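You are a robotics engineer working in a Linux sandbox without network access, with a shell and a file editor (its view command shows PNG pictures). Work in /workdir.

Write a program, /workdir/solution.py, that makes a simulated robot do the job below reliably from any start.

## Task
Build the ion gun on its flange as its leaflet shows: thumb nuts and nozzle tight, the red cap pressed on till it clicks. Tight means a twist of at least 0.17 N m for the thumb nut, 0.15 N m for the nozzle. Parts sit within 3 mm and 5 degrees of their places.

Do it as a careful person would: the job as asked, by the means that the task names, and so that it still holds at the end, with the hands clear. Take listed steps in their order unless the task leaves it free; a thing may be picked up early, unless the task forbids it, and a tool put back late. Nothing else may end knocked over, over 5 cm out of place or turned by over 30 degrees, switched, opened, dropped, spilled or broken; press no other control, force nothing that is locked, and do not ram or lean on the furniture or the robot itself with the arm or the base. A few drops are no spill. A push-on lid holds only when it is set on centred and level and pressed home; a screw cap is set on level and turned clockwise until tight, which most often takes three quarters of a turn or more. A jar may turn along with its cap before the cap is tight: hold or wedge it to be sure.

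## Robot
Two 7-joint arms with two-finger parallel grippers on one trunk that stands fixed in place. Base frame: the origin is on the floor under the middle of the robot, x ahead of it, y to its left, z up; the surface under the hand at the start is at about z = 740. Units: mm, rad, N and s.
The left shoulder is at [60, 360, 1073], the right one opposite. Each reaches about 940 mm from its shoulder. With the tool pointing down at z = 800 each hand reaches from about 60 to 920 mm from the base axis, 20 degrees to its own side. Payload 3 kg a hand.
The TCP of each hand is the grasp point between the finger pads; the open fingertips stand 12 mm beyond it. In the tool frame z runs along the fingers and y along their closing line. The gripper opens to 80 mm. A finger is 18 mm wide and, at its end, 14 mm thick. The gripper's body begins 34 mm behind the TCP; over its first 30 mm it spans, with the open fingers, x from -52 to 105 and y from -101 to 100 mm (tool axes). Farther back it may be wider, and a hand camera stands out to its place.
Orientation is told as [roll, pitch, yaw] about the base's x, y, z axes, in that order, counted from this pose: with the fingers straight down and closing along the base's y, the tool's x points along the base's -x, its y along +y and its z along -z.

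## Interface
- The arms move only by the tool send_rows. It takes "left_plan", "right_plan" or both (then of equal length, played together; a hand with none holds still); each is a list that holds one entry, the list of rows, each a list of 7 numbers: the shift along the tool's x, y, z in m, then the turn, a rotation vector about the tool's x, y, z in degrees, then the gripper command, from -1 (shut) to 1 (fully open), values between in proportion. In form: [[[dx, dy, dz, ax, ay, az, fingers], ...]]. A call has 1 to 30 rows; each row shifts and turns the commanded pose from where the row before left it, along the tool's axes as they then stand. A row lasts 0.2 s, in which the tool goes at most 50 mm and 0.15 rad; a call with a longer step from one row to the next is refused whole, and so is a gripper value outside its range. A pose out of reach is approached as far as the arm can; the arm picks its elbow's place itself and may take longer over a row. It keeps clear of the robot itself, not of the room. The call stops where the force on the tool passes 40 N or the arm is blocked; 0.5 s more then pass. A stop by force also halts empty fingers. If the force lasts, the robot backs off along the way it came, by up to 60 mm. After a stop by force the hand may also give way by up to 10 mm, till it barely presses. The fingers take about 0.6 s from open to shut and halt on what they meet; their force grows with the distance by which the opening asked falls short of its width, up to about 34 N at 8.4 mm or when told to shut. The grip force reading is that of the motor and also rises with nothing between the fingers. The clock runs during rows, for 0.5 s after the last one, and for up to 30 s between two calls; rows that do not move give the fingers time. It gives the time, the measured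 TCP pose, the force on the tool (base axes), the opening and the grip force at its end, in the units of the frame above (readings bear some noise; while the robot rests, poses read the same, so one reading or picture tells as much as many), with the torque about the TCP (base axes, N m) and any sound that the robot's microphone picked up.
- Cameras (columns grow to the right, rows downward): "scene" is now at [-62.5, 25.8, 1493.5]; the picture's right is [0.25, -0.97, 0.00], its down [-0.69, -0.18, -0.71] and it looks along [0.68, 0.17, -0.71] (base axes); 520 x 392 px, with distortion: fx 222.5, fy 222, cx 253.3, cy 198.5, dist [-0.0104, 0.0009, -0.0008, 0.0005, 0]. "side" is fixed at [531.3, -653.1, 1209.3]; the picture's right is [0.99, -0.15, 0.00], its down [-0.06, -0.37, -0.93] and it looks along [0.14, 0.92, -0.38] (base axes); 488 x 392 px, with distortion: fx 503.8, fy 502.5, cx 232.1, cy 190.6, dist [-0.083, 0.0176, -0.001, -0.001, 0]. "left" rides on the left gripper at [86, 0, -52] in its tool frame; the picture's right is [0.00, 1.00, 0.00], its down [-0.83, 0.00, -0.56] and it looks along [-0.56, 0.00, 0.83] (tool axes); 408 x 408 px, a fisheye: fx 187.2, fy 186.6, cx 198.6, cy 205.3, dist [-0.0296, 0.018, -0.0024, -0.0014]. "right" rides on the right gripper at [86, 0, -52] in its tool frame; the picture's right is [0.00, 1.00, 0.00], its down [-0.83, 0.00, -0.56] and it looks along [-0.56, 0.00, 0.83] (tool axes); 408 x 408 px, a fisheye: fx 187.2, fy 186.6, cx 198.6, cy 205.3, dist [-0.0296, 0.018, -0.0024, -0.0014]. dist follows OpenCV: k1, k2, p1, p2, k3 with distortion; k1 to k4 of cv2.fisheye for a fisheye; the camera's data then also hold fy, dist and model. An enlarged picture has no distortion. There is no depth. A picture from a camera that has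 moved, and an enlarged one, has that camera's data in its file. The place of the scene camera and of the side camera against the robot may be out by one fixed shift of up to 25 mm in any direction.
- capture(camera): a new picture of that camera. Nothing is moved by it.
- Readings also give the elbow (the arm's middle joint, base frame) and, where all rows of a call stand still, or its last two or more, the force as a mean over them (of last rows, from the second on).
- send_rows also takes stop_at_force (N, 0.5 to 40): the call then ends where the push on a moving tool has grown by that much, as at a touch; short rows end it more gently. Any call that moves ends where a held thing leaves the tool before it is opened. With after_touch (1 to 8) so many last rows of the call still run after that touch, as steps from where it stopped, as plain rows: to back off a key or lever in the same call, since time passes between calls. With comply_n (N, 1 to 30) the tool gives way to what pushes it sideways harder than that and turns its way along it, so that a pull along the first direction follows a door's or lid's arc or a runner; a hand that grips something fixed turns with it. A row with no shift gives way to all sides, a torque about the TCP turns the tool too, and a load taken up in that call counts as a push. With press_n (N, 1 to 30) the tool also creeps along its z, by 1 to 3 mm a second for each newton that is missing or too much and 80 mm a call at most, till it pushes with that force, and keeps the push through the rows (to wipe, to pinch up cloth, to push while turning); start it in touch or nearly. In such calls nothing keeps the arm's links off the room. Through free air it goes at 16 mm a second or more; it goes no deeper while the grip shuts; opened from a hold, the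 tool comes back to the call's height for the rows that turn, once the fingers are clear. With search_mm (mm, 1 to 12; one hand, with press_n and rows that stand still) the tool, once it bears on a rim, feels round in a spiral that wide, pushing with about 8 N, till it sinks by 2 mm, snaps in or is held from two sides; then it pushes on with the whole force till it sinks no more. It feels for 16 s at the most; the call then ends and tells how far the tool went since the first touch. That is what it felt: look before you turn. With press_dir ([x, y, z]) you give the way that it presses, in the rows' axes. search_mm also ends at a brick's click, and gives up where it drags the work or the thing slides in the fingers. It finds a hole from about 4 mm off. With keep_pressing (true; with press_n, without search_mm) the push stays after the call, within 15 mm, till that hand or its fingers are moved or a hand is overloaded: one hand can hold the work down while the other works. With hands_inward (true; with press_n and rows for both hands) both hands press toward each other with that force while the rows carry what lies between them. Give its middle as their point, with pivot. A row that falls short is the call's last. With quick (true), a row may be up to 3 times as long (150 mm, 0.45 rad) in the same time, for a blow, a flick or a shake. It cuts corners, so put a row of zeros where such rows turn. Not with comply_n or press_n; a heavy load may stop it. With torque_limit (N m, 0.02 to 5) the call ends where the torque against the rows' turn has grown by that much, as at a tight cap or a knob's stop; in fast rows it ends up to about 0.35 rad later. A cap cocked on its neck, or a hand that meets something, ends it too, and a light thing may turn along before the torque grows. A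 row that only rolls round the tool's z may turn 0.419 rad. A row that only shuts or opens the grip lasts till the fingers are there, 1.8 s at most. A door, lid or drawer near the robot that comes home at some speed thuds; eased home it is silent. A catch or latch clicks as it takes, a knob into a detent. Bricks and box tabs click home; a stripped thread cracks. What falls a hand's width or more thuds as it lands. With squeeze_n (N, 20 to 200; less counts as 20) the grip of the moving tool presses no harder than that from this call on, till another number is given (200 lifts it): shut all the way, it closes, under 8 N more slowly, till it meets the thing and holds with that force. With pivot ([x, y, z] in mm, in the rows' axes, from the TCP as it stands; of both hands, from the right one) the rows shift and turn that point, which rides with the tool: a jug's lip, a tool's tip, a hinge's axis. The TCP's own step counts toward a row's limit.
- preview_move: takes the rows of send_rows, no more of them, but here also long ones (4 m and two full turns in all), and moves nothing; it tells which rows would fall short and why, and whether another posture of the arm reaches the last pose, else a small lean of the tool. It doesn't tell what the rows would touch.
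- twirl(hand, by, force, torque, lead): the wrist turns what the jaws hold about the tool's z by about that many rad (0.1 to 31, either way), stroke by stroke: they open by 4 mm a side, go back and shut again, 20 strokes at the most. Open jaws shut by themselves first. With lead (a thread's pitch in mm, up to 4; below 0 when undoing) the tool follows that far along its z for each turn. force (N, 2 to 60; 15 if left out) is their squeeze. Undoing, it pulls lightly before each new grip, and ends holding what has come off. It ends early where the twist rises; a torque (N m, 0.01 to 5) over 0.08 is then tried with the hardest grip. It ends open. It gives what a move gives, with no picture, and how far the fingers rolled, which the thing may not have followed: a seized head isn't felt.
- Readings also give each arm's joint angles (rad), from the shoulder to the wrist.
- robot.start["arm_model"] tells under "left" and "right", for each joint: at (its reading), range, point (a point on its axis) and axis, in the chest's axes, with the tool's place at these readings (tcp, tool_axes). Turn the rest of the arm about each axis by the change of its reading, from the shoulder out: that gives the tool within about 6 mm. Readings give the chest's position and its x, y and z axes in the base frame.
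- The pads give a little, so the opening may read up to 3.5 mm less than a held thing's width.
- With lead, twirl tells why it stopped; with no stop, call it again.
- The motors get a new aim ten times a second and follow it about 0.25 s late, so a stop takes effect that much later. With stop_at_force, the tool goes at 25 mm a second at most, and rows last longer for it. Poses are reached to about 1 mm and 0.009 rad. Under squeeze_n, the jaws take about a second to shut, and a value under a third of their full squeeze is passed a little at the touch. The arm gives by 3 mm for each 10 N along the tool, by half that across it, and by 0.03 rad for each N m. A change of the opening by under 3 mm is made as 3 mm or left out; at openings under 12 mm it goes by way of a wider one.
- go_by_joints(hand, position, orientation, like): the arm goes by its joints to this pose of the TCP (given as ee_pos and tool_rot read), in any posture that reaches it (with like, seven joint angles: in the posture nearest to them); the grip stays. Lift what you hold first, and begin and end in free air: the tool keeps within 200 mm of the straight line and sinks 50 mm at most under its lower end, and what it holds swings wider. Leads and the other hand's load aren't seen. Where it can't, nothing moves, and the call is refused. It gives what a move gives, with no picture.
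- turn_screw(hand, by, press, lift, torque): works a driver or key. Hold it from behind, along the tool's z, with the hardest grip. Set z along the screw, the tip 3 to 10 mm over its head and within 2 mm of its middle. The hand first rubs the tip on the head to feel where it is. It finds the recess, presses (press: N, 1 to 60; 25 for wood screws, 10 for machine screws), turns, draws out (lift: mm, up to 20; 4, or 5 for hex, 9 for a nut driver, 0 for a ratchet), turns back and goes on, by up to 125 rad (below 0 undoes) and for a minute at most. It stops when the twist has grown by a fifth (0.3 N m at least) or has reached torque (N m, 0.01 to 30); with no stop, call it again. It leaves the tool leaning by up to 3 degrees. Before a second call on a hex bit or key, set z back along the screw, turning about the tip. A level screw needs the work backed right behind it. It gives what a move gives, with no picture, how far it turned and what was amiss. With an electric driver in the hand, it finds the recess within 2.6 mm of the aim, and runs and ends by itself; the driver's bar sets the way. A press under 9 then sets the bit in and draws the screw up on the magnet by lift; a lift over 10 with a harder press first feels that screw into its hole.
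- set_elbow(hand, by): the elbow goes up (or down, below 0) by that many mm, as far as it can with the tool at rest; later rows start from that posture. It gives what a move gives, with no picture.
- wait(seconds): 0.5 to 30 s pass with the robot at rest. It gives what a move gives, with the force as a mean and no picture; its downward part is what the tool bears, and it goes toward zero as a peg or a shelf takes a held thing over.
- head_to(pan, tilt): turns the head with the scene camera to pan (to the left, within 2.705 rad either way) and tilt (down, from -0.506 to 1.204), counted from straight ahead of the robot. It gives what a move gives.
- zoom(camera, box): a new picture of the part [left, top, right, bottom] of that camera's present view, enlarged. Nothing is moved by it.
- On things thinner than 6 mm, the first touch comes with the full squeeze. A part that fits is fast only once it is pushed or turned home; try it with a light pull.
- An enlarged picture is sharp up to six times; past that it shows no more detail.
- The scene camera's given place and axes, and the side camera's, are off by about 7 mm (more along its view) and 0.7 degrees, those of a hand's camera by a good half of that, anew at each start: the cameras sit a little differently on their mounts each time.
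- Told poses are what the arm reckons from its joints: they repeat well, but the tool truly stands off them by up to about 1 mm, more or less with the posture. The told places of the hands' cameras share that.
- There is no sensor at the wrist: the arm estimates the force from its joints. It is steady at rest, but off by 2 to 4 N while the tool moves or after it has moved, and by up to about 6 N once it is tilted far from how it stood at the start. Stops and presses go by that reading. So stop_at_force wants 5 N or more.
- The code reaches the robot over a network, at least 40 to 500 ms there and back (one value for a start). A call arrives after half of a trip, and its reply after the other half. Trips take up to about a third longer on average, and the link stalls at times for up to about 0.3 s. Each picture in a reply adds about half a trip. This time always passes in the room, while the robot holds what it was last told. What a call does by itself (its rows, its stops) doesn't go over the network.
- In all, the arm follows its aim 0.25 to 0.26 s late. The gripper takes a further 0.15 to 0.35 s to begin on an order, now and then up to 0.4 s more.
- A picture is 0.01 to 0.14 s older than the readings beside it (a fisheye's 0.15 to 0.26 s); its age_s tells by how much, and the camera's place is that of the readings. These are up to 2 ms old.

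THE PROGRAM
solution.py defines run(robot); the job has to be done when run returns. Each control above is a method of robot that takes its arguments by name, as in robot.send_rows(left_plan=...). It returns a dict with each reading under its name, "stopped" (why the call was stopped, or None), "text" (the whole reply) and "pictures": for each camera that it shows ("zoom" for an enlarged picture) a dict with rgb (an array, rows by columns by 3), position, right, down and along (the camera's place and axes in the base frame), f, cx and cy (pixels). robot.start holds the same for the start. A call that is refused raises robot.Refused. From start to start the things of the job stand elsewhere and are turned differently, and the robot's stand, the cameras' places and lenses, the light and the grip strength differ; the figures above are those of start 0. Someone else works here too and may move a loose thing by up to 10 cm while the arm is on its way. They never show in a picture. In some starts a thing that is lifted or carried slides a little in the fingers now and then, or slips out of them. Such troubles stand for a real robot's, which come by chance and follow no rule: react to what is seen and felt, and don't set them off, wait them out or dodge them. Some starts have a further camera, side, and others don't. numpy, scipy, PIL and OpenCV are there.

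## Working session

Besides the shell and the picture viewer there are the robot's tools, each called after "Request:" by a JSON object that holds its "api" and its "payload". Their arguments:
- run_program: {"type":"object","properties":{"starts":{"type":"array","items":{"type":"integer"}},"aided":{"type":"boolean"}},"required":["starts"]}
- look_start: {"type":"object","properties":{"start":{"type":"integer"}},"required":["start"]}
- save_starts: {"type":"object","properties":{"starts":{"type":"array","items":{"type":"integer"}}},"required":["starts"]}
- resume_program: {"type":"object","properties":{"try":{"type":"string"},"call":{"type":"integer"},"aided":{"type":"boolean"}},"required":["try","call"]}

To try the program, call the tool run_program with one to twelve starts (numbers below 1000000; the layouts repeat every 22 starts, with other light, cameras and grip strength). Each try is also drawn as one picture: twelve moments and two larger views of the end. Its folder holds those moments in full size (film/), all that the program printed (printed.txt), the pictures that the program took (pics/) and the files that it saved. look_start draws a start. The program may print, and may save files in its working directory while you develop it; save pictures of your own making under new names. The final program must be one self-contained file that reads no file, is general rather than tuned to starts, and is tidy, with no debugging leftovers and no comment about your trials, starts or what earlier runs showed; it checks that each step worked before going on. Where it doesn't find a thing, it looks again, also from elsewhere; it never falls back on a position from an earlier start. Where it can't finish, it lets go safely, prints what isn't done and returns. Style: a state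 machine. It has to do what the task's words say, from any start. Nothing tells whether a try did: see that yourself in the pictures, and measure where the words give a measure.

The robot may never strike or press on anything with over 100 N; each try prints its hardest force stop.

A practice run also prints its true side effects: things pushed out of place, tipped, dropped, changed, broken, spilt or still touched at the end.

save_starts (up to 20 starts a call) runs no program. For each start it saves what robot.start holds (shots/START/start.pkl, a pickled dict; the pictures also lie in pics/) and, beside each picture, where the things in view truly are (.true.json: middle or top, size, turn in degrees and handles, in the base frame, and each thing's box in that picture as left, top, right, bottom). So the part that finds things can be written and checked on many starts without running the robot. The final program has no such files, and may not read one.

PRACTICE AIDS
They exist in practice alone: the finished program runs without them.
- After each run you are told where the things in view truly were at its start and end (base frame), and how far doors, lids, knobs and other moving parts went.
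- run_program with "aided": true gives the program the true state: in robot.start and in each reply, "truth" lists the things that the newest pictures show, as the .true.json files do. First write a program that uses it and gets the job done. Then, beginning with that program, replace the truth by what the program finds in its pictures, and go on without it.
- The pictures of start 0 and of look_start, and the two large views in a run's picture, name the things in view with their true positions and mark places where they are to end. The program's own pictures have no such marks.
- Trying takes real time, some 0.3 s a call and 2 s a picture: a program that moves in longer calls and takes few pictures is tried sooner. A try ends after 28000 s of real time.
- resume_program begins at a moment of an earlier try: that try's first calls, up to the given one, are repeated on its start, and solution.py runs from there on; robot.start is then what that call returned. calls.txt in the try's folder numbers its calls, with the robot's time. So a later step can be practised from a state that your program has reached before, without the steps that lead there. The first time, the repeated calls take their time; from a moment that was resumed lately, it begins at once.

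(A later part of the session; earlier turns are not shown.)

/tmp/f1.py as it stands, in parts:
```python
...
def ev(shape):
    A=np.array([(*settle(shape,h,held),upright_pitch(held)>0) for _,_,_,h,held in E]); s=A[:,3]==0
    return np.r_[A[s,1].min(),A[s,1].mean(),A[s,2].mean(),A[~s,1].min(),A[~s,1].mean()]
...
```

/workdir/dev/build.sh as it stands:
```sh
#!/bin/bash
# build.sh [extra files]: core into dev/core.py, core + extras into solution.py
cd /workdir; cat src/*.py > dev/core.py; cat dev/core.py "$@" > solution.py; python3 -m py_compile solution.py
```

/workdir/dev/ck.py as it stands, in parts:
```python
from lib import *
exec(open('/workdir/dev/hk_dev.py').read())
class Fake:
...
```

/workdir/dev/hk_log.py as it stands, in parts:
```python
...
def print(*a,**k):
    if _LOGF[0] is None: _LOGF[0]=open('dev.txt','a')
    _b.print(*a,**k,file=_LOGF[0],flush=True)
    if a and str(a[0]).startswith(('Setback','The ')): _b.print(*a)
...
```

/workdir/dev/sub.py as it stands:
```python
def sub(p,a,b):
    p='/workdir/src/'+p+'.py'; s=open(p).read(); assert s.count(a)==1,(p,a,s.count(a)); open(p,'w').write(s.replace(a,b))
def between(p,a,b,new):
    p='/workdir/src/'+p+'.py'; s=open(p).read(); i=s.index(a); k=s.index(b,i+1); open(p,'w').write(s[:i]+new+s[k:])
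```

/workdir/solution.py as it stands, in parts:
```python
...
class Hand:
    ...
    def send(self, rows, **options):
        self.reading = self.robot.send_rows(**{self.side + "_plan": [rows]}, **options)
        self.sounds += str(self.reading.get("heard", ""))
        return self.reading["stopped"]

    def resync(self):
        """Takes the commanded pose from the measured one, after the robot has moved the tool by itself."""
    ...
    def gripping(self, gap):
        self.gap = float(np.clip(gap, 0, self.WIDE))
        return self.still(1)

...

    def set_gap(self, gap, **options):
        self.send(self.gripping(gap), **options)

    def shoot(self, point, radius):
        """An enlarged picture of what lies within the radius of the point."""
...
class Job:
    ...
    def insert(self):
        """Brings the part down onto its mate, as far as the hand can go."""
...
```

Request:
{"api": "run_program", "payload": {"starts": [42,43,23,25,27,46,50,53,57,64]}}

```text
start 42: the program ran to its end; ended at 1767 s after 1182 calls; force stops 0; side effects: none; picture: runs/028_start42/film.png
truly, at the start (base frame, mm): ring magnet middle [616.0, 121.0, 757.0], turned 152.0 degrees; cathode middle [575.0, 207.0, 745.0], turned -108.0 degrees; long spacer middle [646.0, -2.0, 764.0], turned -7.0 degrees; long spacer middle [541.0, 26.0, 746.0], turned 95.0 degrees; long spacer middle [858.0, -45.0, 746.0], turned -97.0 degrees; anode plate middle [638.0, 385.0, 759.0], turned -160.0 degrees; medium spacer middle [553.0, 13.0, 748.0], turned 147.0 degrees; medium spacer middle [613.0, 62.0, 760.0], turned -120.0 degrees; medium spacer middle [760.0, -48.0, 760.0], turned -132.0 degrees; extractor plate middle [818.0, 375.0, 758.0], turned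 -97.0 degrees; short spacer middle [600.0, -109.0, 758.0], turned -180.0 degrees; short spacer middle [621.0, -221.0, 746.0], turned -165.0 degrees; short spacer middle [565.0, -42.0, 758.0], turned 66.0 degrees; front plate middle [798.0, 256.0, 758.0], turned -97.0 degrees; aperture insert middle [735.0, 444.0, 759.0], turned -121.0 degrees; thumb nut middle [800.0, -195.0, 750.0], turned 54.0 degrees
truly, at the end (base frame, mm): ring magnet middle [716.0, 140.0, 775.0], turned 99.0 degrees; cathode middle [715.0, 141.0, 785.0], turned -77.0 degrees; long spacer middle [753.0, 135.0, 782.0], turned -1.0 degrees; long spacer middle [701.0, 176.0, 782.0], turned -176.0 degrees; long spacer middle [691.0, 111.0, 782.0], turned 175.0 degrees; anode plate middle [710.0, 133.0, 801.0], turned 142.0 degrees; medium spacer middle [692.0, 111.0, 804.0], turned 146.0 degrees; medium spacer middle [701.0, 176.0, 804.0], turned -129.0 degrees; medium spacer middle [753.0, 135.0, 804.0], turned -165.0 degrees; extractor plate middle [725.0, 139.0, 818.0], turned -98.0 degrees; short spacer middle [702.0, 176.0, 821.0], turned 172.0 degrees; short spacer middle [691.0, 111.0, 821.0], turned -173.0 degrees; short spacer middle [753.0, 135.0, 821.0], turned 58.0 degrees; front plate middle [725.0, 139.0, 834.0], turned -98.0 degrees; aperture insert middle [716.0, 140.0, 842.0], turned -130.0 degrees; thumb nut middle [701.0, 176.0, 840.0], turned -82.0 degrees
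Setback: the left hand was stopped: stopped in row 6 (left hand): the held thing left the tool; the commanded pose is now the measured one
The cathode has slipped out of the fingers.
Setback: the left hand was stopped: stopped in row 3 (left hand): the held thing left the tool; the commanded pose is now the measured one
The thumb nut has slipped out of the fingers.
The ion gun is built.
left 0

start 43: the program ran to its end; ended at 1316 s after 971 calls; force stops 0; side effects: none; picture: runs/028_start43/film.png
truly, at the start (base frame, mm): ring magnet middle [577.0, -76.0, 757.0], turned -39.0 degrees; cathode middle [561.0, 332.0, 749.0], turned 76.0 degrees; long spacer middle [638.0, 220.0, 764.0], turned 157.0 degrees; long spacer middle [656.0, -99.0, 764.0], turned -176.0 degrees; long spacer middle [834.0, -120.0, 752.0], turned -111.0 degrees; anode plate middle [674.0, 360.0, 759.0], turned -27.0 degrees; medium spacer middle [539.0, 31.0, 746.0], turned -97.0 degrees; medium spacer middle [711.0, -102.0, 760.0], turned -20.0 degrees; medium spacer middle [790.0, -101.0, 760.0], turned -73.0 degrees; extractor plate middle [783.0, 307.0, 758.0], turned -93.0 degrees; short spacer middle [650.0, -304.0, 746.0], turned 40.0 degrees; short spacer middle [560.0, -156.0, 758.0], turned 175.0 degrees; short spacer middle [761.0, -181.0, 758.0], turned -141.0 degrees; front plate middle [772.0, 187.0, 758.0], turned -93.0 degrees; aperture insert middle [577.0, 270.0, 759.0], turned 120.0 degrees; thumb nut middle [598.0, -272.0, 750.0], turned -73.0 degrees
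truly, at the end (base frame, mm): ring magnet middle [696.0, 66.0, 775.0], turned -103.0 degrees; cathode middle [696.0, 66.0, 785.0], turned 38.0 degrees; long spacer middle [679.0, 101.0, 782.0], turned 134.0 degrees; long spacer middle [734.0, 64.0, 782.0], turned -152.0 degrees; long spacer middle [675.0, 35.0, 782.0], turned -166.0 degrees; anode plate middle [691.0, 75.0, 801.0], turned 26.0 degrees; medium spacer middle [674.0, 34.0, 804.0], turned -154.0 degrees; medium spacer middle [734.0, 64.0, 804.0], turned -25.0 degrees; medium spacer middle [679.0, 100.0, 804.0], turned -79.0 degrees; extractor plate middle [706.0, 66.0, 819.0], turned -94.0 degrees; short spacer middle [679.0, 101.0, 821.0], turned 29.0 degrees; short spacer middle [675.0, 34.0, 821.0], turned 174.0 degrees; short spacer middle [734.0, 63.0, 821.0], turned -115.0 degrees; front plate middle [706.0, 65.0, 834.0], turned -94.0 degrees; aperture insert middle [696.0, 66.0, 842.0], turned 100.0 degrees; thumb nut middle [734.0, 64.0, 840.0], turned -66.0 degrees
Setback: the long spacer is not seen where it was
The ion gun is built.
left 0

start 23: the program ran to its end; ended at 1840 s after 1084 calls; force stops 0; side effects: none; picture: runs/028_start23/film.png
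truly, at the start (base frame, mm): ring magnet middle [619.0, 267.0, 757.0], turned 90.0 degrees; cathode middle [594.0, 95.0, 757.0], turned 128.0 degrees; long spacer middle [564.0, 19.0, 752.0], turned -157.0 degrees; long spacer middle [668.0, 271.0, 764.0], turned 94.0 degrees; long spacer middle [808.0, -60.0, 764.0], turned -23.0 degrees; anode plate middle [526.0, 364.0, 755.0], turned 52.0 degrees; medium spacer middle [549.0, 186.0, 748.0], turned -123.0 degrees; medium spacer middle [621.0, 36.0, 760.0], turned 127.0 degrees; medium spacer middle [869.0, -41.0, 748.0], turned 91.0 degrees; extractor plate middle [750.0, 370.0, 758.0], turned -84.0 degrees; short spacer middle [677.0, -146.0, 758.0], turned -66.0 degrees; short spacer middle [609.0, -168.0, 758.0], turned 73.0 degrees; short spacer middle [759.0, -271.0, 746.0], turned 90.0 degrees; front plate middle [757.0, 250.0, 758.0], turned -84.0 degrees; aperture insert middle [668.0, 447.0, 747.0], turned -118.0 degrees; thumb nut middle [788.0, -229.0, 750.0], turned -102.0 degrees
truly, at the end (base frame, mm): ring magnet middle [700.0, 119.0, 775.0], turned 34.0 degrees; cathode middle [700.0, 118.0, 785.0], turned 72.0 degrees; long spacer middle [678.0, 150.0, 782.0], turned -154.0 degrees; long spacer middle [738.0, 121.0, 782.0], turned 90.0 degrees; long spacer middle [683.0, 84.0, 782.0], turned -26.0 degrees; anode plate middle [695.0, 127.0, 801.0], turned 34.0 degrees; medium spacer middle [679.0, 150.0, 804.0], turned -126.0 degrees; medium spacer middle [738.0, 122.0, 804.0], turned 85.0 degrees; medium spacer middle [683.0, 84.0, 804.0], turned 43.0 degrees; extractor plate middle [710.0, 120.0, 818.0], turned -86.0 degrees; short spacer middle [737.0, 122.0, 821.0], turned -135.0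 degrees; short spacer middle [679.0, 150.0, 821.0], turned 62.0 degrees; short spacer middle [683.0, 85.0, 821.0], turned 94.0 degrees; front plate middle [709.0, 119.0, 834.0], turned -86.0 degrees; aperture insert middle [699.0, 118.0, 842.0], turned -99.0 degrees; thumb nut middle [738.0, 121.0, 840.0], turned 138.0 degrees
The ion gun is built.
left 0

start 25: the program ran to its end; ended at 1930 s after 1171 calls; force stops 0; side effects: none; picture: runs/028_start25/film.png
truly, at the start (base frame, mm): ring magnet middle [683.0, 231.0, 757.0], turned 109.0 degrees; cathode middle [646.0, 118.0, 757.0], turned 6.0 degrees; long spacer middle [563.0, -159.0, 752.0], turned -50.0 degrees; long spacer middle [705.0, 280.0, 764.0], turned 173.0 degrees; long spacer middle [841.0, -91.0, 764.0], turned 118.0 degrees; anode plate middle [646.0, 347.0, 759.0], turned 179.0 degrees; medium spacer middle [597.0, -42.0, 760.0], turned 151.0 degrees; medium spacer middle [570.0, -79.0, 748.0], turned 138.0 degrees; medium spacer middle [802.0, -55.0, 760.0], turned -95.0 degrees; extractor plate middle [829.0, 342.0, 758.0], turned -95.0 degrees; short spacer middle [627.0, -159.0, 758.0], turned -152.0 degrees; front plate middle [813.0, 223.0, 758.0], turned -95.0 degrees; aperture insert middle [682.0, 433.0, 747.0], turned 4.0 degrees; thumb nut middle [820.0, -258.0, 750.0], turned 62.0 degrees; thumb nut middle [763.0, -225.0, 750.0], turned -149.0 degrees; thumb nut middle [622.0, -231.0, 750.0], turned 105.0 degrees
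truly, at the end (base frame, mm): ring magnet middle [732.0, 105.0, 775.0], turned 118.0 degrees; cathode middle [732.0, 105.0, 785.0], turned -76.0 degrees; long spacer middle [718.0, 140.0, 782.0], turned -63.0 degrees; long spacer middle [770.0, 100.0, 782.0], turned 166.0 degrees; long spacer middle [709.0, 75.0, 782.0], turned 117.0 degrees; anode plate middle [727.0, 97.0, 801.0], turned 143.0 degrees; medium spacer middle [770.0, 101.0, 804.0], turned 170.0 degrees; medium spacer middle [710.0, 75.0, 804.0], turned 134.0 degrees; medium spacer middle [717.0, 140.0, 804.0], turned -99.0 degrees; extractor plate middle [742.0, 104.0, 818.0], turned -97.0 degrees; short spacer middle [770.0, 100.0, 821.0], turned -141.0 degrees; short spacer middle [709.0, 75.0, 821.0], turned -19.0 degrees; front plate middle [742.0, 104.0, 834.0], turned -97.0 degrees; aperture insert middle [732.0, 105.0, 842.0], turned 28.0 degrees; thumb nut middle [710.0, 75.0, 840.0], turned 9.0 degrees; thumb nut middle [717.0, 140.0, 840.0], turned 132.0 degrees
Setback: the left hand was stopped: stopped in row 3 (left hand): the held thing left the tool; the commanded pose is now the measured one
The anode plate has slipped out of the fingers.
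Setback: the short spacer did not go on
Setback: the right hand was stopped: stopped in row 5 (right hand): the held thing left the tool; the commanded pose is now the measured one
The thumb nut has slipped out of the fingers.
The ion gun is built.
left 0

start 27: the program ran to its end; ended at 1706 s after 1128 calls; force stops 1, the hardest at 40 N; side effects: none; picture: runs/028_start27/film.png
truly, at the start (base frame, mm): ring magnet middle [590.0, 130.0, 757.0], turned 139.0 degrees; cathode middle [555.0, 421.0, 757.0], turned 170.0 degrees; long spacer middle [664.0, 23.0, 764.0], turned -105.0 degrees; long spacer middle [647.0, 249.0, 764.0], turned -87.0 degrees; long spacer middle [804.0, 34.0, 764.0], turned -84.0 degrees; anode plate middle [625.0, 335.0, 759.0], turned 5.0 degrees; medium spacer middle [608.0, 46.0, 760.0], turned -16.0 degrees; medium spacer middle [606.0, 245.0, 760.0], turned -104.0 degrees; medium spacer middle [786.0, -11.0, 760.0], turned -3.0 degrees; extractor plate middle [757.0, 381.0, 758.0], turned -84.0 degrees; short spacer middle [715.0, -69.0, 758.0], turned 172.0 degrees; short spacer middle [603.0, -84.0, 758.0], turned 106.0 degrees; short spacer middle [780.0, -68.0, 758.0], turned 0.0 degrees; front plate middle [765.0, 261.0, 758.0], turned -84.0 degrees; aperture insert middle [589.0, 174.0, 759.0], turned 172.0 degrees; thumb nut middle [605.0, -141.0, 762.0], turned -33.0 degrees
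truly, at the end (base frame, mm): ring magnet middle [708.0, 129.0, 775.0], turned 128.0 degrees; cathode middle [708.0, 129.0, 785.0], turned -125.0 degrees; long spacer middle [692.0, 95.0, 782.0], turned -98.0 degrees; long spacer middle [746.0, 133.0, 782.0], turned -81.0 degrees; long spacer middle [687.0, 161.0, 782.0], turned -101.0 degrees; anode plate middle [702.0, 137.0, 801.0], turned 35.0 degrees; medium spacer middle [686.0, 161.0, 804.0], turned -42.0 degrees; medium spacer middle [691.0, 95.0, 804.0], turned -116.0 degrees; medium spacer middle [746.0, 133.0, 804.0], turned 10.0 degrees; extractor plate middle [718.0, 130.0, 819.0], turned -85.0 degrees; short spacer middle [691.0, 95.0, 821.0], turned -168.0 degrees; short spacer middle [686.0, 160.0, 821.0], turned 83.0 degrees; short spacer middle [745.0, 132.0, 821.0], turned -44.0 degrees; front plate middle [717.0, 130.0, 834.0], turned -86.0 degrees; aperture insert middle [707.0, 130.0, 842.0], turned 176.0 degrees; thumb nut middle [746.0, 132.0, 840.0], turned -67.0 degrees
Setback: the long spacer is not seen where it was
Setback: the right hand was stopped: stopped in row 4 (right hand): the held thing left the tool; the commanded pose is now the measured one
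The thumb nut has slipped out of the fingers.
Setback: the right hand was stopped: stopped in row 6 (right hand): the held thing left the tool; the commanded pose is now the measured one
The thumb nut has slipped out of the fingers.
The ion gun is built.
left 0

start 46: the program ran to its end; ended at 1729 s after 1094 calls; force stops 0; side effects: none; picture: runs/028_start46/film.png
truly, at the start (base frame, mm): ring magnet middle [663.0, 360.0, 745.0], turned -142.0 degrees; cathode middle [611.0, 149.0, 757.0], turned -124.0 degrees; long spacer middle [698.0, 162.0, 764.0], turned 66.0 degrees; long spacer middle [655.0, 196.0, 764.0], turned 43.0 degrees; long spacer middle [870.0, -123.0, 752.0], turned 101.0 degrees; anode plate middle [651.0, 279.0, 759.0], turned -91.0 degrees; medium spacer middle [626.0, -40.0, 760.0], turned 118.0 degrees; medium spacer middle [551.0, -141.0, 746.0], turned -89.0 degrees; medium spacer middle [818.0, -156.0, 760.0], turned 154.0 degrees; extractor plate middle [776.0, 278.0, 758.0], turned -91.0 degrees; short spacer middle [696.0, -271.0, 758.0], turned -121.0 degrees; short spacer middle [607.0, -267.0, 758.0], turned -29.0 degrees; short spacer middle [820.0, -189.0, 758.0], turned 96.0 degrees; front plate middle [769.0, 158.0, 758.0], turned -91.0 degrees; aperture insert middle [581.0, 334.0, 759.0], turned 121.0 degrees; thumb nut middle [751.0, -325.0, 750.0], turned -130.0 degrees
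truly, at the end (base frame, mm): ring magnet middle [698.0, 34.0, 775.0], turned -114.0 degrees; cathode middle [698.0, 34.0, 785.0], turned -158.0 degrees; long spacer middle [681.0, 67.0, 782.0], turned 71.0 degrees; long spacer middle [736.0, 32.0, 782.0], turned 29.0 degrees; long spacer middle [678.0, 2.0, 782.0], turned 99.0 degrees; anode plate middle [708.0, 34.0, 801.0], turned -92.0 degrees; medium spacer middle [736.0, 33.0, 804.0], turned 72.0 degrees; medium spacer middle [678.0, 2.0, 804.0], turned 134.0 degrees; medium spacer middle [680.0, 68.0, 804.0], turned 152.0 degrees; extractor plate middle [708.0, 34.0, 819.0], turned -92.0 degrees; short spacer middle [736.0, 33.0, 821.0], turned -109.0 degrees; short spacer middle [678.0, 2.0, 821.0], turned -32.0 degrees; short spacer middle [681.0, 68.0, 821.0], turned 96.0 degrees; front plate middle [708.0, 34.0, 834.0], turned -92.0 degrees; aperture insert middle [699.0, 34.0, 842.0], turned 118.0 degrees; thumb nut middle [680.0, 67.0, 840.0], turned -78.0 degrees
Setback: the cathode is not seen where it was
Setback: the right hand was stopped: stopped in row 5 (right hand): the held thing left the tool; the commanded pose is now the measured one
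The thumb nut has slipped out of the fingers.
The ion gun is built.
left 0

start 50: the program ran to its end; ended at 1662 s after 1191 calls; force stops 0; side effects: none; picture: runs/028_start50/film.png
truly, at the start (base frame, mm): ring magnet middle [610.0, 274.0, 757.0], turned -66.0 degrees; cathode middle [598.0, 225.0, 757.0], turned -167.0 degrees; long spacer middle [601.0, 16.0, 764.0], turned -16.0 degrees; long spacer middle [574.0, -138.0, 764.0], turned -44.0 degrees; long spacer middle [818.0, -166.0, 764.0], turned -116.0 degrees; anode plate middle [688.0, 228.0, 759.0], turned -108.0 degrees; medium spacer middle [568.0, 13.0, 748.0], turned 164.0 degrees; medium spacer middle [545.0, -242.0, 748.0], turned -52.0 degrees; medium spacer middle [783.0, -148.0, 760.0], turned -95.0 degrees; extractor plate middle [805.0, 249.0, 758.0], turned -95.0 degrees; short spacer middle [698.0, -324.0, 746.0], turned -175.0 degrees; short spacer middle [779.0, -317.0, 746.0], turned -97.0 degrees; short spacer middle [554.0, -301.0, 746.0], turned 147.0 degrees; front plate middle [790.0, 130.0, 758.0], turned -95.0 degrees; aperture insert middle [676.0, 350.0, 748.0], turned -178.0 degrees; thumb nut middle [645.0, -175.0, 762.0], turned -124.0 degrees
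truly, at the end (base frame, mm): ring magnet middle [711.0, 11.0, 775.0], turned -41.0 degrees; cathode middle [710.0, 11.0, 785.0], turned 117.0 degrees; long spacer middle [695.0, 46.0, 782.0], turned -22.0 degrees; long spacer middle [749.0, 7.0, 782.0], turned -51.0 degrees; long spacer middle [688.0, -20.0, 782.0], turned -122.0 degrees; anode plate middle [720.0, 10.0, 801.0], turned -96.0 degrees; medium spacer middle [688.0, -20.0, 804.0], turned 72.0 degrees; medium spacer middle [695.0, 45.0, 804.0], turned -52.0 degrees; medium spacer middle [748.0, 7.0, 804.0], turned -102.0 degrees; extractor plate middle [720.0, 10.0, 818.0], turned -96.0 degrees; short spacer middle [688.0, -20.0, 821.0], turned -144.0 degrees; short spacer middle [748.0, 7.0, 821.0], turned -57.0 degrees; short spacer middle [695.0, 45.0, 821.0], turned 163.0 degrees; front plate middle [720.0, 10.0, 834.0], turned -96.0 degrees; aperture insert middle [711.0, 11.0, 842.0], turned 139.0 degrees; thumb nut middle [748.0, 7.0, 840.0], turned -175.0 degrees
Setback: the cathode is not seen where it was
Setback: the left hand was stopped: stopped in row 5 (left hand): the held thing left the tool; the commanded pose is now the measured one
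The anode plate has slipped out of the fingers.
Setback: the right hand was stopped: stopped in row 4 (right hand): the held thing left the tool; the commanded pose is now the measured one
The thumb nut has slipped out of the fingers.
Setback: the right hand was stopped: stopped in row 5 (right hand): the held thing left the tool; the commanded pose is now the measured one
The nozzle has slipped out of the fingers.
The ion gun is built.
left 0

start 53: the program ran to its end; ended at 1790 s after 1102 calls; force stops 0; side effects: none; picture: runs/028_start53/film.png
truly, at the start (base frame, mm): ring magnet middle [750.0, 219.0, 757.0], turned -146.0 degrees; cathode middle [740.0, 170.0, 757.0], turned -128.0 degrees; long spacer middle [611.0, -37.0, 752.0], turned 108.0 degrees; long spacer middle [651.0, -40.0, 764.0], turned 106.0 degrees; long spacer middle [833.0, -92.0, 764.0], turned -129.0 degrees; anode plate middle [630.0, 347.0, 759.0], turned 172.0 degrees; medium spacer middle [606.0, 215.0, 748.0], turned 127.0 degrees; medium spacer middle [623.0, 143.0, 760.0], turned -5.0 degrees; medium spacer middle [889.0, -81.0, 760.0], turned 127.0 degrees; extractor plate middle [828.0, 310.0, 758.0], turned -89.0 degrees; short spacer middle [798.0, -116.0, 758.0], turned 130.0 degrees; short spacer middle [709.0, -154.0, 758.0], turned -131.0 degrees; short spacer middle [840.0, -260.0, 746.0], turned 83.0 degrees; front plate middle [825.0, 190.0, 758.0], turned -89.0 degrees; aperture insert middle [609.0, 268.0, 747.0], turned -117.0 degrees; thumb nut middle [708.0, -216.0, 762.0], turned 161.0 degrees
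truly, at the end (base frame, mm): ring magnet middle [756.0, 64.0, 775.0], turned 148.0 degrees; cathode middle [756.0, 64.0, 785.0], turned -129.0 degrees; long spacer middle [737.0, 32.0, 782.0], turned 105.0 degrees; long spacer middle [795.0, 64.0, 782.0], turned 105.0 degrees; long spacer middle [738.0, 98.0, 782.0], turned -162.0 degrees; anode plate middle [752.0, 57.0, 801.0], turned 149.0 degrees; medium spacer middle [737.0, 32.0, 804.0], turned 157.0 degrees; medium spacer middle [794.0, 64.0, 804.0], turned -64.0 degrees; medium spacer middle [738.0, 97.0, 804.0], turned 95.0 degrees; extractor plate middle [766.0, 64.0, 819.0], turned -91.0 degrees; short spacer middle [738.0, 97.0, 821.0], turned 172.0 degrees; short spacer middle [794.0, 64.0, 821.0], turned 149.0 degrees; short spacer middle [737.0, 32.0, 821.0], turned 87.0 degrees; front plate middle [766.0, 65.0, 834.0], turned -91.0 degrees; aperture insert middle [757.0, 65.0, 842.0], turned -179.0 degrees; thumb nut middle [795.0, 64.0, 840.0], turned 54.0 degrees
Setback: the ring magnet is not seen where it was
Setback: the short spacer did not go on
The red cap is not home yet.
The ion gun is built.
left 0

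start 57: the program ran to its end; ended at 1533 s after 1107 calls; force stops 0; side effects: none; picture: runs/028_start57/film.png
truly, at the start (base frame, mm): ring magnet middle [772.0, 375.0, 745.0], turned -98.0 degrees; cathode middle [641.0, 373.0, 745.0], turned -142.0 degrees; long spacer middle [620.0, -19.0, 764.0], turned -108.0 degrees; long spacer middle [569.0, -174.0, 752.0], turned 17.0 degrees; long spacer middle [804.0, -58.0, 764.0], turned -92.0 degrees; anode plate middle [663.0, 242.0, 759.0], turned 113.0 degrees; medium spacer middle [608.0, -120.0, 760.0], turned 13.0 degrees; medium spacer middle [768.0, -114.0, 760.0], turned 58.0 degrees; medium spacer middle [802.0, -106.0, 760.0], turned -92.0 degrees; extractor plate middle [804.0, 293.0, 758.0], turned -92.0 degrees; short spacer middle [874.0, -265.0, 746.0], turned -81.0 degrees; short spacer middle [777.0, -161.0, 758.0], turned 121.0 degrees; short spacer middle [827.0, -176.0, 758.0], turned -60.0 degrees; front plate middle [795.0, 173.0, 758.0], turned -92.0 degrees; aperture insert middle [586.0, 310.0, 747.0], turned 17.0 degrees; thumb nut middle [671.0, -208.0, 762.0], turned 123.0 degrees
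truly, at the end (base frame, mm): ring magnet middle [721.0, 49.0, 775.0], turned -71.0 degrees; cathode middle [721.0, 49.0, 785.0], turned -113.0 degrees; long spacer middle [704.0, 84.0, 782.0], turned -110.0 degrees; long spacer middle [700.0, 18.0, 782.0], turned 15.0 degrees; long spacer middle [759.0, 48.0, 782.0], turned -61.0 degrees; anode plate middle [716.0, 43.0, 801.0], turned 147.0 degrees; medium spacer middle [700.0, 18.0, 804.0], turned 31.0 degrees; medium spacer middle [759.0, 48.0, 804.0], turned 12.0 degrees; medium spacer middle [704.0, 83.0, 804.0], turned -81.0 degrees; extractor plate middle [731.0, 50.0, 818.0], turned -93.0 degrees; short spacer middle [700.0, 18.0, 821.0], turned -113.0 degrees; short spacer middle [759.0, 48.0, 821.0], turned 45.0 degrees; short spacer middle [704.0, 84.0, 821.0], turned -79.0 degrees; front plate middle [731.0, 50.0, 834.0], turned -93.0 degrees; aperture insert middle [721.0, 50.0, 842.0], turned -49.0 degrees; thumb nut middle [759.0, 48.0, 840.0], turned 10.0 degrees
The ion gun is built.
left 0

start 64: the program ran to its end; ended at 1748 s after 1188 calls; force stops 1, the hardest at 40 N; side effects: none; picture: runs/028_start64/film.png
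truly, at the start (base frame, mm): ring magnet middle [616.0, 121.0, 757.0], turned 152.0 degrees; cathode middle [575.0, 207.0, 745.0], turned -108.0 degrees; long spacer middle [646.0, -2.0, 764.0], turned -7.0 degrees; long spacer middle [541.0, 26.0, 746.0], turned 95.0 degrees; long spacer middle [858.0, -45.0, 746.0], turned -97.0 degrees; anode plate middle [638.0, 385.0, 759.0], turned -160.0 degrees; medium spacer middle [553.0, 13.0, 748.0], turned 147.0 degrees; medium spacer middle [613.0, 62.0, 760.0], turned -120.0 degrees; medium spacer middle [760.0, -48.0, 760.0], turned -132.0 degrees; extractor plate middle [818.0, 375.0, 758.0], turned -97.0 degrees; short spacer middle [600.0, -109.0, 758.0], turned -180.0 degrees; short spacer middle [621.0, -221.0, 746.0], turned -165.0 degrees; short spacer middle [565.0, -42.0, 758.0], turned 66.0 degrees; front plate middle [798.0, 256.0, 758.0], turned -97.0 degrees; aperture insert middle [735.0, 444.0, 759.0], turned -121.0 degrees; thumb nut middle [800.0, -195.0, 750.0], turned 54.0 degrees
truly, at the end (base frame, mm): ring magnet middle [714.0, 140.0, 775.0], turned 100.0 degrees; cathode middle [714.0, 141.0, 785.0], turned 5.0 degrees; long spacer middle [751.0, 136.0, 782.0], turned -14.0 degrees; long spacer middle [698.0, 175.0, 782.0], turned -63.0 degrees; long spacer middle [691.0, 110.0, 782.0], turned 174.0 degrees; anode plate middle [708.0, 133.0, 801.0], turned 143.0 degrees; medium spacer middle [691.0, 110.0, 804.0], turned 145.0 degrees; medium spacer middle [698.0, 175.0, 804.0], turned -129.0 degrees; medium spacer middle [751.0, 135.0, 804.0], turned -143.0 degrees; extractor plate middle [724.0, 139.0, 818.0], turned -97.0 degrees; short spacer middle [752.0, 136.0, 821.0], turned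 174.0 degrees; short spacer middle [691.0, 110.0, 821.0], turned -172.0 degrees; short spacer middle [699.0, 175.0, 821.0], turned 75.0 degrees; front plate middle [723.0, 139.0, 834.0], turned -97.0 degrees; aperture insert middle [714.0, 140.0, 842.0], turned -128.0 degrees; thumb nut middle [691.0, 110.0, 840.0], turned 1.0 degrees
Setback: the long spacer is not seen where it was
Setback: the left hand was stopped: stopped in row 13 (left hand): the held thing left the tool; the commanded pose is now the measured one
The red cap has slipped out of the fingers.
The ion gun is built.
left 0
```

```bash
cd /workdir; for s in 27 64; do echo "== $s"; grep -n -B4 -A5 "STOP.*force\|STOP.*push" runs/028_start$s/dev.txt | cut -c1-230 | head -34; done; for s in 25 53; do echo "== $s"; grep -B8 -A12 "did not go on" runs/028_start$s/dev.txt | grep -v "confirm\|cpu" | cut -c1-200; done
```

```text
== 27
375-    flange True [-0.79  0.14  0.  ] -1.38
376-    held [ 0.05  0.14 -0.53] [-0.    0.43  1.02] w 15.7
377-[982 t1464 l] insert cpu 146 wall 3051 
378-    lower to 65.1: foot 70.0 off [0.84 0.09] F [-4.8  1.6  9.6]
379:    STOP stopped in row 3 (left hand): the force on the tool passed its limit at 40 N (the readings are from after the  F [ 2.1 -0.4  0.3] w 15.7
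380-    PRESS ['clock: 1467.0', 'left_ee_pos: [711.9, 130.2, 856.0]', 'left_tool_rot: [0.0, -0.011, 0.078]', 'left_ft_force: [2.1, -0.4, 0.3]', 'left_mean force: [-3.56, 1.24, 8.59]', 'left_ft_torque: [-0.01, 0.27, 0.09]', 'left_w
381-    lower to 65.1: foot 65.2 off [-0.46  0.29] F [ 2.  -0.2  0.4]
382-[988 t1472 l] verify cpu 146 wall 3084 
383-    rise -0.8618494056597115
384-Fitted: aperture insert
--
399-[1035 t1546 l] aim cpu 152 wall 3201 
400-    flange True [-0.44  0.35  0.  ] -1.42
401-    held [ 0.   -0.22  0.26] [-0.    0.01 -0.17] w 25.7
402-[1042 t1553 l] insert cpu 152 wall 3213 
403:    STOP stopped in row 4 (left hand): the force on the tool changed by as much as was asked; the commanded pose now li F [-0.1 -1.3  0.6] w 25.7
404-    lower to 63.6: foot 64.8 off [-0.31  0.07] F [-0.1 -1.3  0.6]
405-[1043 t1555 l] tighten cpu 152 wall 3220 foot 64.8 F [-0.1 -1.3  0.6]
406-    STOP stopped in row 2 (left hand): the torque grew by the amount asked; the commanded pose is now the measured one F [ 0.5 -0.2 -0.6] w 25.7
407-    twist 0.17 True 0.27 g 29.6 25.7 [708.5 130.  865.8]
408-    STOP stopped in row 2 (left hand): the torque grew by the amount asked; the commanded pose is now the measured one F [-0.1  0.  -0.3] w 25.7
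== 64
111-[317 t385 r] take cpu 80 wall 719 
112-    confirm [0.16 0.45 0.  ]
113-[325 t402 r] set_down cpu 81 wall 736 
114-    bare True
115:    STOP stopped in row 6 (right hand): the force on the tool changed by as much as was asked; the commanded pose now l F [ 0.1 -1.5 -0.6] w 12.1
116-[333 t412 r] inspect cpu 81 wall 756 
117-    saw long spacer [ 660.4 -106.7  758.4] tilt 90 sc 120 m 0.86
118-[342 t421 r] decide cpu 82 wall 768 
119-    plan right long spacer take y150 p48 gap 22.4 put [ 660. -115.  771.] y90 p-33 left 0 held [ 4.68  0.   18.97]
120-[343 t421 r] take cpu 83 wall 772 
--
181-[494 t634 l] aim cpu 99 wall 1108 
182-    flange True [ 0.23 -0.04  0.  ] -0.21
183-    held [-0.01 -0.19 -0.2 ] [-0.   -0.29  0.19] w 13.0
184-[501 t641 l] insert cpu 99 wall 1118 
185:    STOP stopped in row 4 (left hand): the force on the tool changed by as much as was asked; the commanded pose now li F [-1.4  0.   2. ] w 13.0
186-    lower to 26.7: foot 70.0 off [0.02 0.3 ] F [-1.4  0.   2. ]
187-    STOP stopped in row 3 (left hand): it sank and bears again, or is held from two sides; the commanded pose is now th F [0.1 0.6 2.6] w 13.0
188-    PRESS ['clock: 652.8', 'left_ee_pos: [698.2, 175.8, 813.3]', 'left_tool_rot: [0.007, 0.014, -1.686]', 'left_ft_force: [0.1, 0.6, 2.6]', 'left_mean force: [-0.8, 0.93, 7.15]', 'left_ft_torque: [-0.33, -0.18, 0.06]', 'left_w
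189-    lower to 26.7: foot 27.2 off [-2.14  0.67] F [-0.7 -0.2  1.6]
190-[507 t658 l] verify cpu 99 wall 1200 
--
234-[608 t782 l] aim cpu 108 wall 1415 
235-    flange True [-0.28 -0.08  0.  ] 1.38
236-    held [-0.02  0.03 -0.2 ] [-0.   -0.27  0.02] w 12.3
237-[615 t789 l] insert cpu 108 wall 1430 
238:    STOP stopped in row 5 (left hand): the force on the tool changed by as much as was asked; the commanded pose now li F [0.7 0.7 1.3] w 12.3
239-    lower to 45.1: foot 70.2 off [ 0.56 -0.03] F [0.7 0.7 1.3]
240-    STOP stopped in row 3 (left hand): it sank and bears again, or is held from two sides; the commanded pose is now th F [-1.5  0.5  1. ] w 12.3
241-    PRESS ['clock: 798.5', 'left_ee_pos: [753.8, 135.8, 830.8]', 'left_tool_rot: [0.0, 0.002, -2.456]', 'left_ft_force: [-1.5, 0.5, 1.0]', 'left_mean force: [-1.08, 1.61, 7.12]', 'left_ft_torque: [-0.27, -0.12, 0.15]', 'left_w
242-    lower to 45.1: foot 45.5 off [ 1.84 -0.49] F [-1.9  0.7  3.4]
243-[621 t804 l] verify cpu 108 wall 1497 
--
305-[770 t1000 l] aim cpu 120 wall 1834 
== 25
    flange True [-0.48  0.04  0.  ] 1.13
    held [-0.02  0.01 -0.18] [-0.   -0.2   0.06] w 12.6
    STOP stopped in row 7 (left hand): the force on the tool changed by as much as was asked; the commanded pose now li F [-0.5 -1.7  1.2] w 12.3
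    lower to 45.1: foot 60.3 off [-0.64  0.7 ] F [-0.5 -1.7  1.2]
Setback: the short spacer did not go on
    flange True [-0.23  0.37  0.  ] 0.98
    held [0.   0.06 0.32] [-0.    0.1   0.33] w 12.3
    lower to 45.1: foot 46.6 off [0.57 0.02] F [-1.8  0.8  5.6]
    rise 1.8751775376316075
    rise 0.35261466188018886
Fitted: short spacer
    saw thumb nut [ 820.4 -258.2  750.7] tilt 180 sc 150 m 0.75
== 53
    flange True [0.91 0.04 0.  ] 0.06
    held [-0.02  0.14  0.37] [ 0.   -0.27 -0.01] w 12.7
    STOP stopped in row 9 (right hand): the force on the tool changed by as much as was asked; the commanded pose now l F [ 0.2 -0.1  0. ] w 12.5
    lower to 45.1: foot 54.4 off [ 0.61 -0.35] F [ 0.2 -0.1  0. ]
Setback: the short spacer did not go on
    flange True [ 1.08 -0.03  0.  ] 0.35
    held [-0.01  0.13 -0.3 ] [ 0.   -0.14 -0.  ] w 12.5
    lower to 45.1: foot 44.9 off [ 0.24 -0.4 ] F [0.7 0.7 0.6]
    rise 0.08897892878560043
Fitted: short spacer
    saw front plate [815.2 190.1 758.2] tilt 0 sc 677 m 0.92
```

```bash
cd /workdir; cat > /tmp/st.py <<'E'
import glob,re
from collections import Counter
N=Counter(); 
for f in sorted(glob.glob('runs/02[568]_start*/dev.txt')):
    L=open(f).read().split('\n'); name=None; ev=[]
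    for l in L:
        m=re.match(r'\s+plan (\w+) (.*) take y(\S+) p(\S+) .* y(\S+) p(\S+) FIT',l)
        if m: name=(m[1][0],m[2],m[4],m[5]); ev=[]
        if 'flange True' in l or 'flange False' in l: ev.append('fl'+l.split('flange')[1].replace('True',''))
        if 'lower to' in l: ev.append(re.sub(r' F .*','',l.split('lower to ')[1]))
        if 'PRESS' in l: ev.append('SEARCH')
        if 'passed its limit' in l: ev.append('40N')
        if l.startswith('Fitted'):
            N[name[1]]+=1
            if len(ev)>2: print(f[5:17].replace('start','').rstrip('/d'),name,re.sub(r' +',' ',' | '.join(ev)))
print(N)
E
python3 /tmp/st.py | cut -c1-230
```

```text
025_0 ('l', 'ring magnet', '-8', '-60') fl [0.32 0.27 0. ] -0.00 | 8.3: foot 14.7 off [ 0.06 -0.25] | SEARCH | 8.3: foot 8.0 off [-0.73 0.72]
025_0 ('l', 'red cap', '-30', '-1') fl [-0.62 0.11 0. ] -1.47 | 5.3: foot 12.7 off [ 0.19 -0.27] | SEARCH | 5.3: foot 5.7 off [-1.66 -0.24]
025_11 ('l', 'medium spacer', '-0', '-63') fl [-0.05 0.14 0. ] -0.04 | 26.7: foot 56.5 off [ 0.3 -0.09] | fl [0.13 0.25 0. ] -0.26 | 26.7: foot 27.0 off [ 0.08 -0.15]
025_11 ('l', 'short spacer', '0', '-63') fl [ 0.27 -0.02 0. ] -0.24 | 45.1: foot 69.3 off [0.38 0.05] | SEARCH | 45.1: foot 45.5 off [-0.18 0.56]
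025_11 ('l', 'aperture insert', '-0', '-64') fl [0.43 0.18 0. ] -1.41 | 65.1: foot 70.1 off [-0.05 0.26] | SEARCH | 65.1: foot 65.2 off [-0.86 0.68]
025_11 ('r', 'red cap', '-30', '-4') fl [ 1.55 -0.12 0. ] -1.40 | 5.3: foot 13.0 off [-0.29 0.7 ] | SEARCH | 5.3: foot 7.3 off [-1.36 -0.03]
025_3 ('l', 'red cap', '-30', '-7') fl [ 1.06 -0.15 0. ] -1.34 | 5.3: foot 11.1 off [-0.01 -0.12] | SEARCH | 5.3: foot 6.2 off [-0.29 0.27]
025_5 ('l', 'medium spacer', '0', '-84') fl [ 0.31 -0.61 0. ] 0.18 | 26.7: foot 69.7 off [-0.04 0.18] | SEARCH | 26.7: foot 26.7 off [-0.62 0.03]
026_29 ('l', 'aperture insert', '0', '-59') fl [ 0.53 -0.12 0. ] -1.36 | 65.1: foot 69.1 off [0.18 1.33] | SEARCH | 65.1: foot 65.1 off [-1.63 1.48]
026_37 ('l', 'medium spacer', '-0', '-144') fl [ 0.2 -0.24 0. ] -0.29 | 26.7: foot 68.4 off [0.09 0.23] | SEARCH | 26.7: foot 26.1 off [-2.41 0.38]
026_41 ('l', 'medium spacer', '-0', '-89') fl [ 0.46 -0.76 0. ] -0.52 | 26.7: foot 70.2 off [-0.28 0.3 ] | SEARCH | 26.7: foot 26.9 off [-0.28 1.18]
028_23 ('l', 'aperture insert', '-0', '-56') fl [-0.43 -0.03 0. ] -1.18 | 65.1: foot 68.5 off [ 0.12 -0.7 ] | SEARCH | 65.1: foot 65.3 off [-0.57 -0.53]
028_25 ('l', 'medium spacer', '0', '-66') fl [0.18 0.2 0. ] -0.06 | 26.7: foot 70.0 off [0.09 0.87] | SEARCH | 26.7: foot 27.8 off [-1.9 0.94]
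028_25 ('l', 'short spacer', '-0', '-19') fl [-0.48 0.04 0. ] 1.13 | 45.1: foot 60.3 off [-0.64 0.7 ] | fl [-0.23 0.37 0. ] 0.98 | 45.1: foot 46.6 off [0.57 0.02]
028_25 ('l', 'red cap', '-30', '-7') fl [0.15 0.31 0. ] -1.30 | 5.3: foot 11.8 off [-0.73 -0.28] | SEARCH | 5.3: foot 6.5 off [-1.37 0.38]
028_27 ('l', 'aperture insert', '-0', '5') fl [-0.79 0.14 0. ] -1.38 | 65.1: foot 70.0 off [0.84 0.09] | 40N | SEARCH | 40N | 65.1: foot 65.2 off [-0.46 0.29]
028_43 ('r', 'thumb nut', '-0', '-34') fl [ 1.35 -0.02 0. ] -1.45 | 65.0: foot 69.7 off [ 0.12 -0.12] | SEARCH | 65.0: foot 65.5 off [-1.42 -1.21]
028_50 ('r', 'thumb nut', '-0', '-35') fl [ 2.48 -0.39 0. ] -0.20 | 65.0: foot 69.8 off [-0.03 -0.08] | SEARCH | 65.0: foot 66.1 off [-1.94 0.79]
028_53 ('r', 'short spacer', '-0', '91') fl [0.91 0.04 0. ] 0.06 | 45.1: foot 54.4 off [ 0.61 -0.35] | fl [ 1.08 -0.03 0. ] 0.35 | 45.1: foot 44.9 off [ 0.24 -0.4 ]
028_64 ('l', 'medium spacer', '-0', '-97') fl [ 0.23 -0.04 0. ] -0.21 | 26.7: foot 70.0 off [0.02 0.3 ] | SEARCH | 26.7: foot 27.2 off [-2.14 0.67]
028_64 ('l', 'short spacer', '-0', '-141') fl [-0.28 -0.08 0. ] 1.38 | 45.1: foot 70.2 off [ 0.56 -0.03] | SEARCH | 45.1: foot 45.5 off [ 1.84 -0.49]
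028_64 ('l', 'aperture insert', '-0', '-128') 40N | fl [0.04 0.66 0. ] -1.27 | 65.1: foot 65.5 off [-0.27 -0.22]
028_64 ('l', 'red cap', '-30', '-8') fl [0.04 0.14 0. ] -1.38 | 5.3: foot 13.9 off [ 0.1 -0.33] | SEARCH | 5.3: foot 9.1 off [-1.73 -2.39]
Counter({'long spacer': 87, 'medium spacer': 87, 'short spacer': 87, 'thumb nut': 87, 'ring magnet': 30, 'cathode': 29, 'anode plate': 29, 'extractor plate': 29, 'front plate': 29, 'aperture insert': 28, 'nozzle': 28, 'red cap': 2
```

```bash
cd /workdir; n=$(grep -n "Fitted: thumb nut" runs/028_start64/dev.txt | tail -1 | cut -d: -f1); tail -n +$n runs/028_start64/dev.txt | head -16 | cut -c1-230; n=$(grep -n "Fitted: nozzle" runs/028_start64/dev.txt | tail -1 | cut -d: -f1); tail -n +$n runs/028_start64/dev.txt | grep -v "cpu\|confirm\|bare\|PRESS" | cut -c1-170 | tail -26
```

```text
Fitted: thumb nut
[964 t1401 r] inspect cpu 129 wall 3040 
    saw aperture insert [735.5 443.9 759.2] tilt 0 sc 92 m 0.94
[975 t1416 l] decide cpu 130 wall 3057 
    plan left aperture insert take y-120 p-0 gap 25.6 put [712. 137. 855.] y-128 p0 FIT held [ 4.  0. 21.]
[976 t1416 l] take cpu 130 wall 3058 
    confirm [-0.06  0.35  0.  ]
    STOP stopped in row 1 (left hand): the force on the tool passed its limit at 40 N (the readings are from after the  F [-0.6  1.1  3.5] w 15.4
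[983 t1426 l] aim cpu 130 wall 3076 
    flange True [0.04 0.66 0.  ] -1.27
    held [-0.1  -0.41 -0.38] [-0.01 -0.65 -2.94] w 15.4
[990 t1434 l] insert cpu 130 wall 3089 
    lower to 65.1: foot 65.5 off [-0.27 -0.22] F [-0.7  0.6  1. ]
[994 t1440 l] verify cpu 130 wall 3102 
    rise 0.13931547823045776
Fitted: aperture insert
    saw red cap [686.8 469.9 746.7] tilt 90 sc 74 m 0.73
    plan left red cap take y85 p48 gap 22.3 put [686. 372. 771.] y0 p-33 left 0 held [ 1.68 -0.   15.28]
    STOP stopped in row 13 (left hand): the held thing left the tool; the commanded pose is now the measured one F [ 0.5 -0.3 -0.8] w 0.0
    SOUND heard thud
Setback: the left hand was stopped: stopped in row 13 (left hand): the held thing left the tool; the commanded pose is now the measured one
The red cap has slipped out of the fingers.
    saw red cap [742.5 441.3 758.3] tilt 90 sc 63 m 0.62
    saw red cap [742.6 441.3 758.5] tilt 90 sc 80 m 0.78
    plan left red cap take y-159 p48 gap 22.3 put [732. 347. 771.] y-30 p-33 left 0 held [ 1.53  0.   15.42]
    saw red cap [737.2 344.  759.3] tilt 0 sc 107 m 0.90
    plan left red cap take y-30 p-30 gap 22.3 put [671. 147. 792.] y-8 p-30 FIT held [ 7.4  -0.   15.81]
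    flange True [0.04 0.14 0.  ] -1.38
    held [-0.09 -0.04 -0.14] [-0.11 -0.06 -0.18] w 12.5
    STOP stopped in row 4 (left hand): the force on the tool changed by as much as was asked; the commanded pose now li F [ 2.  -0.9 -1. ] w 12.5
    lower to 5.3: foot 13.9 off [ 0.1  -0.33] F [ 2.  -0.9 -1. ]
    STOP stopped in row 3 (left hand): it sank and bears again, or is held from two sides; the commanded pose is now th F [0.8 0.6 0.4] w 12.5
    lower to 5.3: foot 9.1 off [-1.73 -2.39] F [-0.5  1.4  8. ]
    push [669.3 144.3 795.9] [-0.3  2.  13.9] 
    push [669.3 144.3 795.8] [-0.7  2.1 15.9] 
    push [669.3 144.3 795.8] [-1.3  2.3 17.9] 
    push [669.3 144.4 795.7] [-0.9  1.1 19.5] 
    SOUND heard snap
    push [669.3 144.8 794.6] [-2.7  3.4 21.8] snap
    rise -0.9924271427022413
Fitted: red cap
The ion gun is built.
```

```bash
cd /workdir/dev; cat > /tmp/e2.py <<'E'
import sys; sys.path.insert(0,'/workdir/dev')
from sub import *
sub('d_hand','''    def set_gap(self, gap, **options):
        self.send(self.gripping(gap), **options)
''','''    def set_gap(self, gap, **options):
        if self.send(self.gripping(gap), **options):
            self.resync()
''')
E
python3 /tmp/e2.py && ./build.sh; cd ..; cp solution.py bak/core_029.py; diff bak/core_027.py solution.py; grep -h "STOP stopped in row 1 " runs/02[568]_start*/dev.txt | cut -c1-100 | sort | uniq -c; tail -8 solution.py
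```

```text
802c802,803
<         self.send(self.gripping(gap), **options)
---
>         if self.send(self.gripping(gap), **options):
>             self.resync()
      1     STOP stopped in row 1 (left hand): the force on the tool passed its limit at 40 N (the readings 
        for hand in self.hands:
            hand.park(self.bench.travel_z)
        return None


def run(robot):
    job = Job(robot)
    job.run(job.survey)
```

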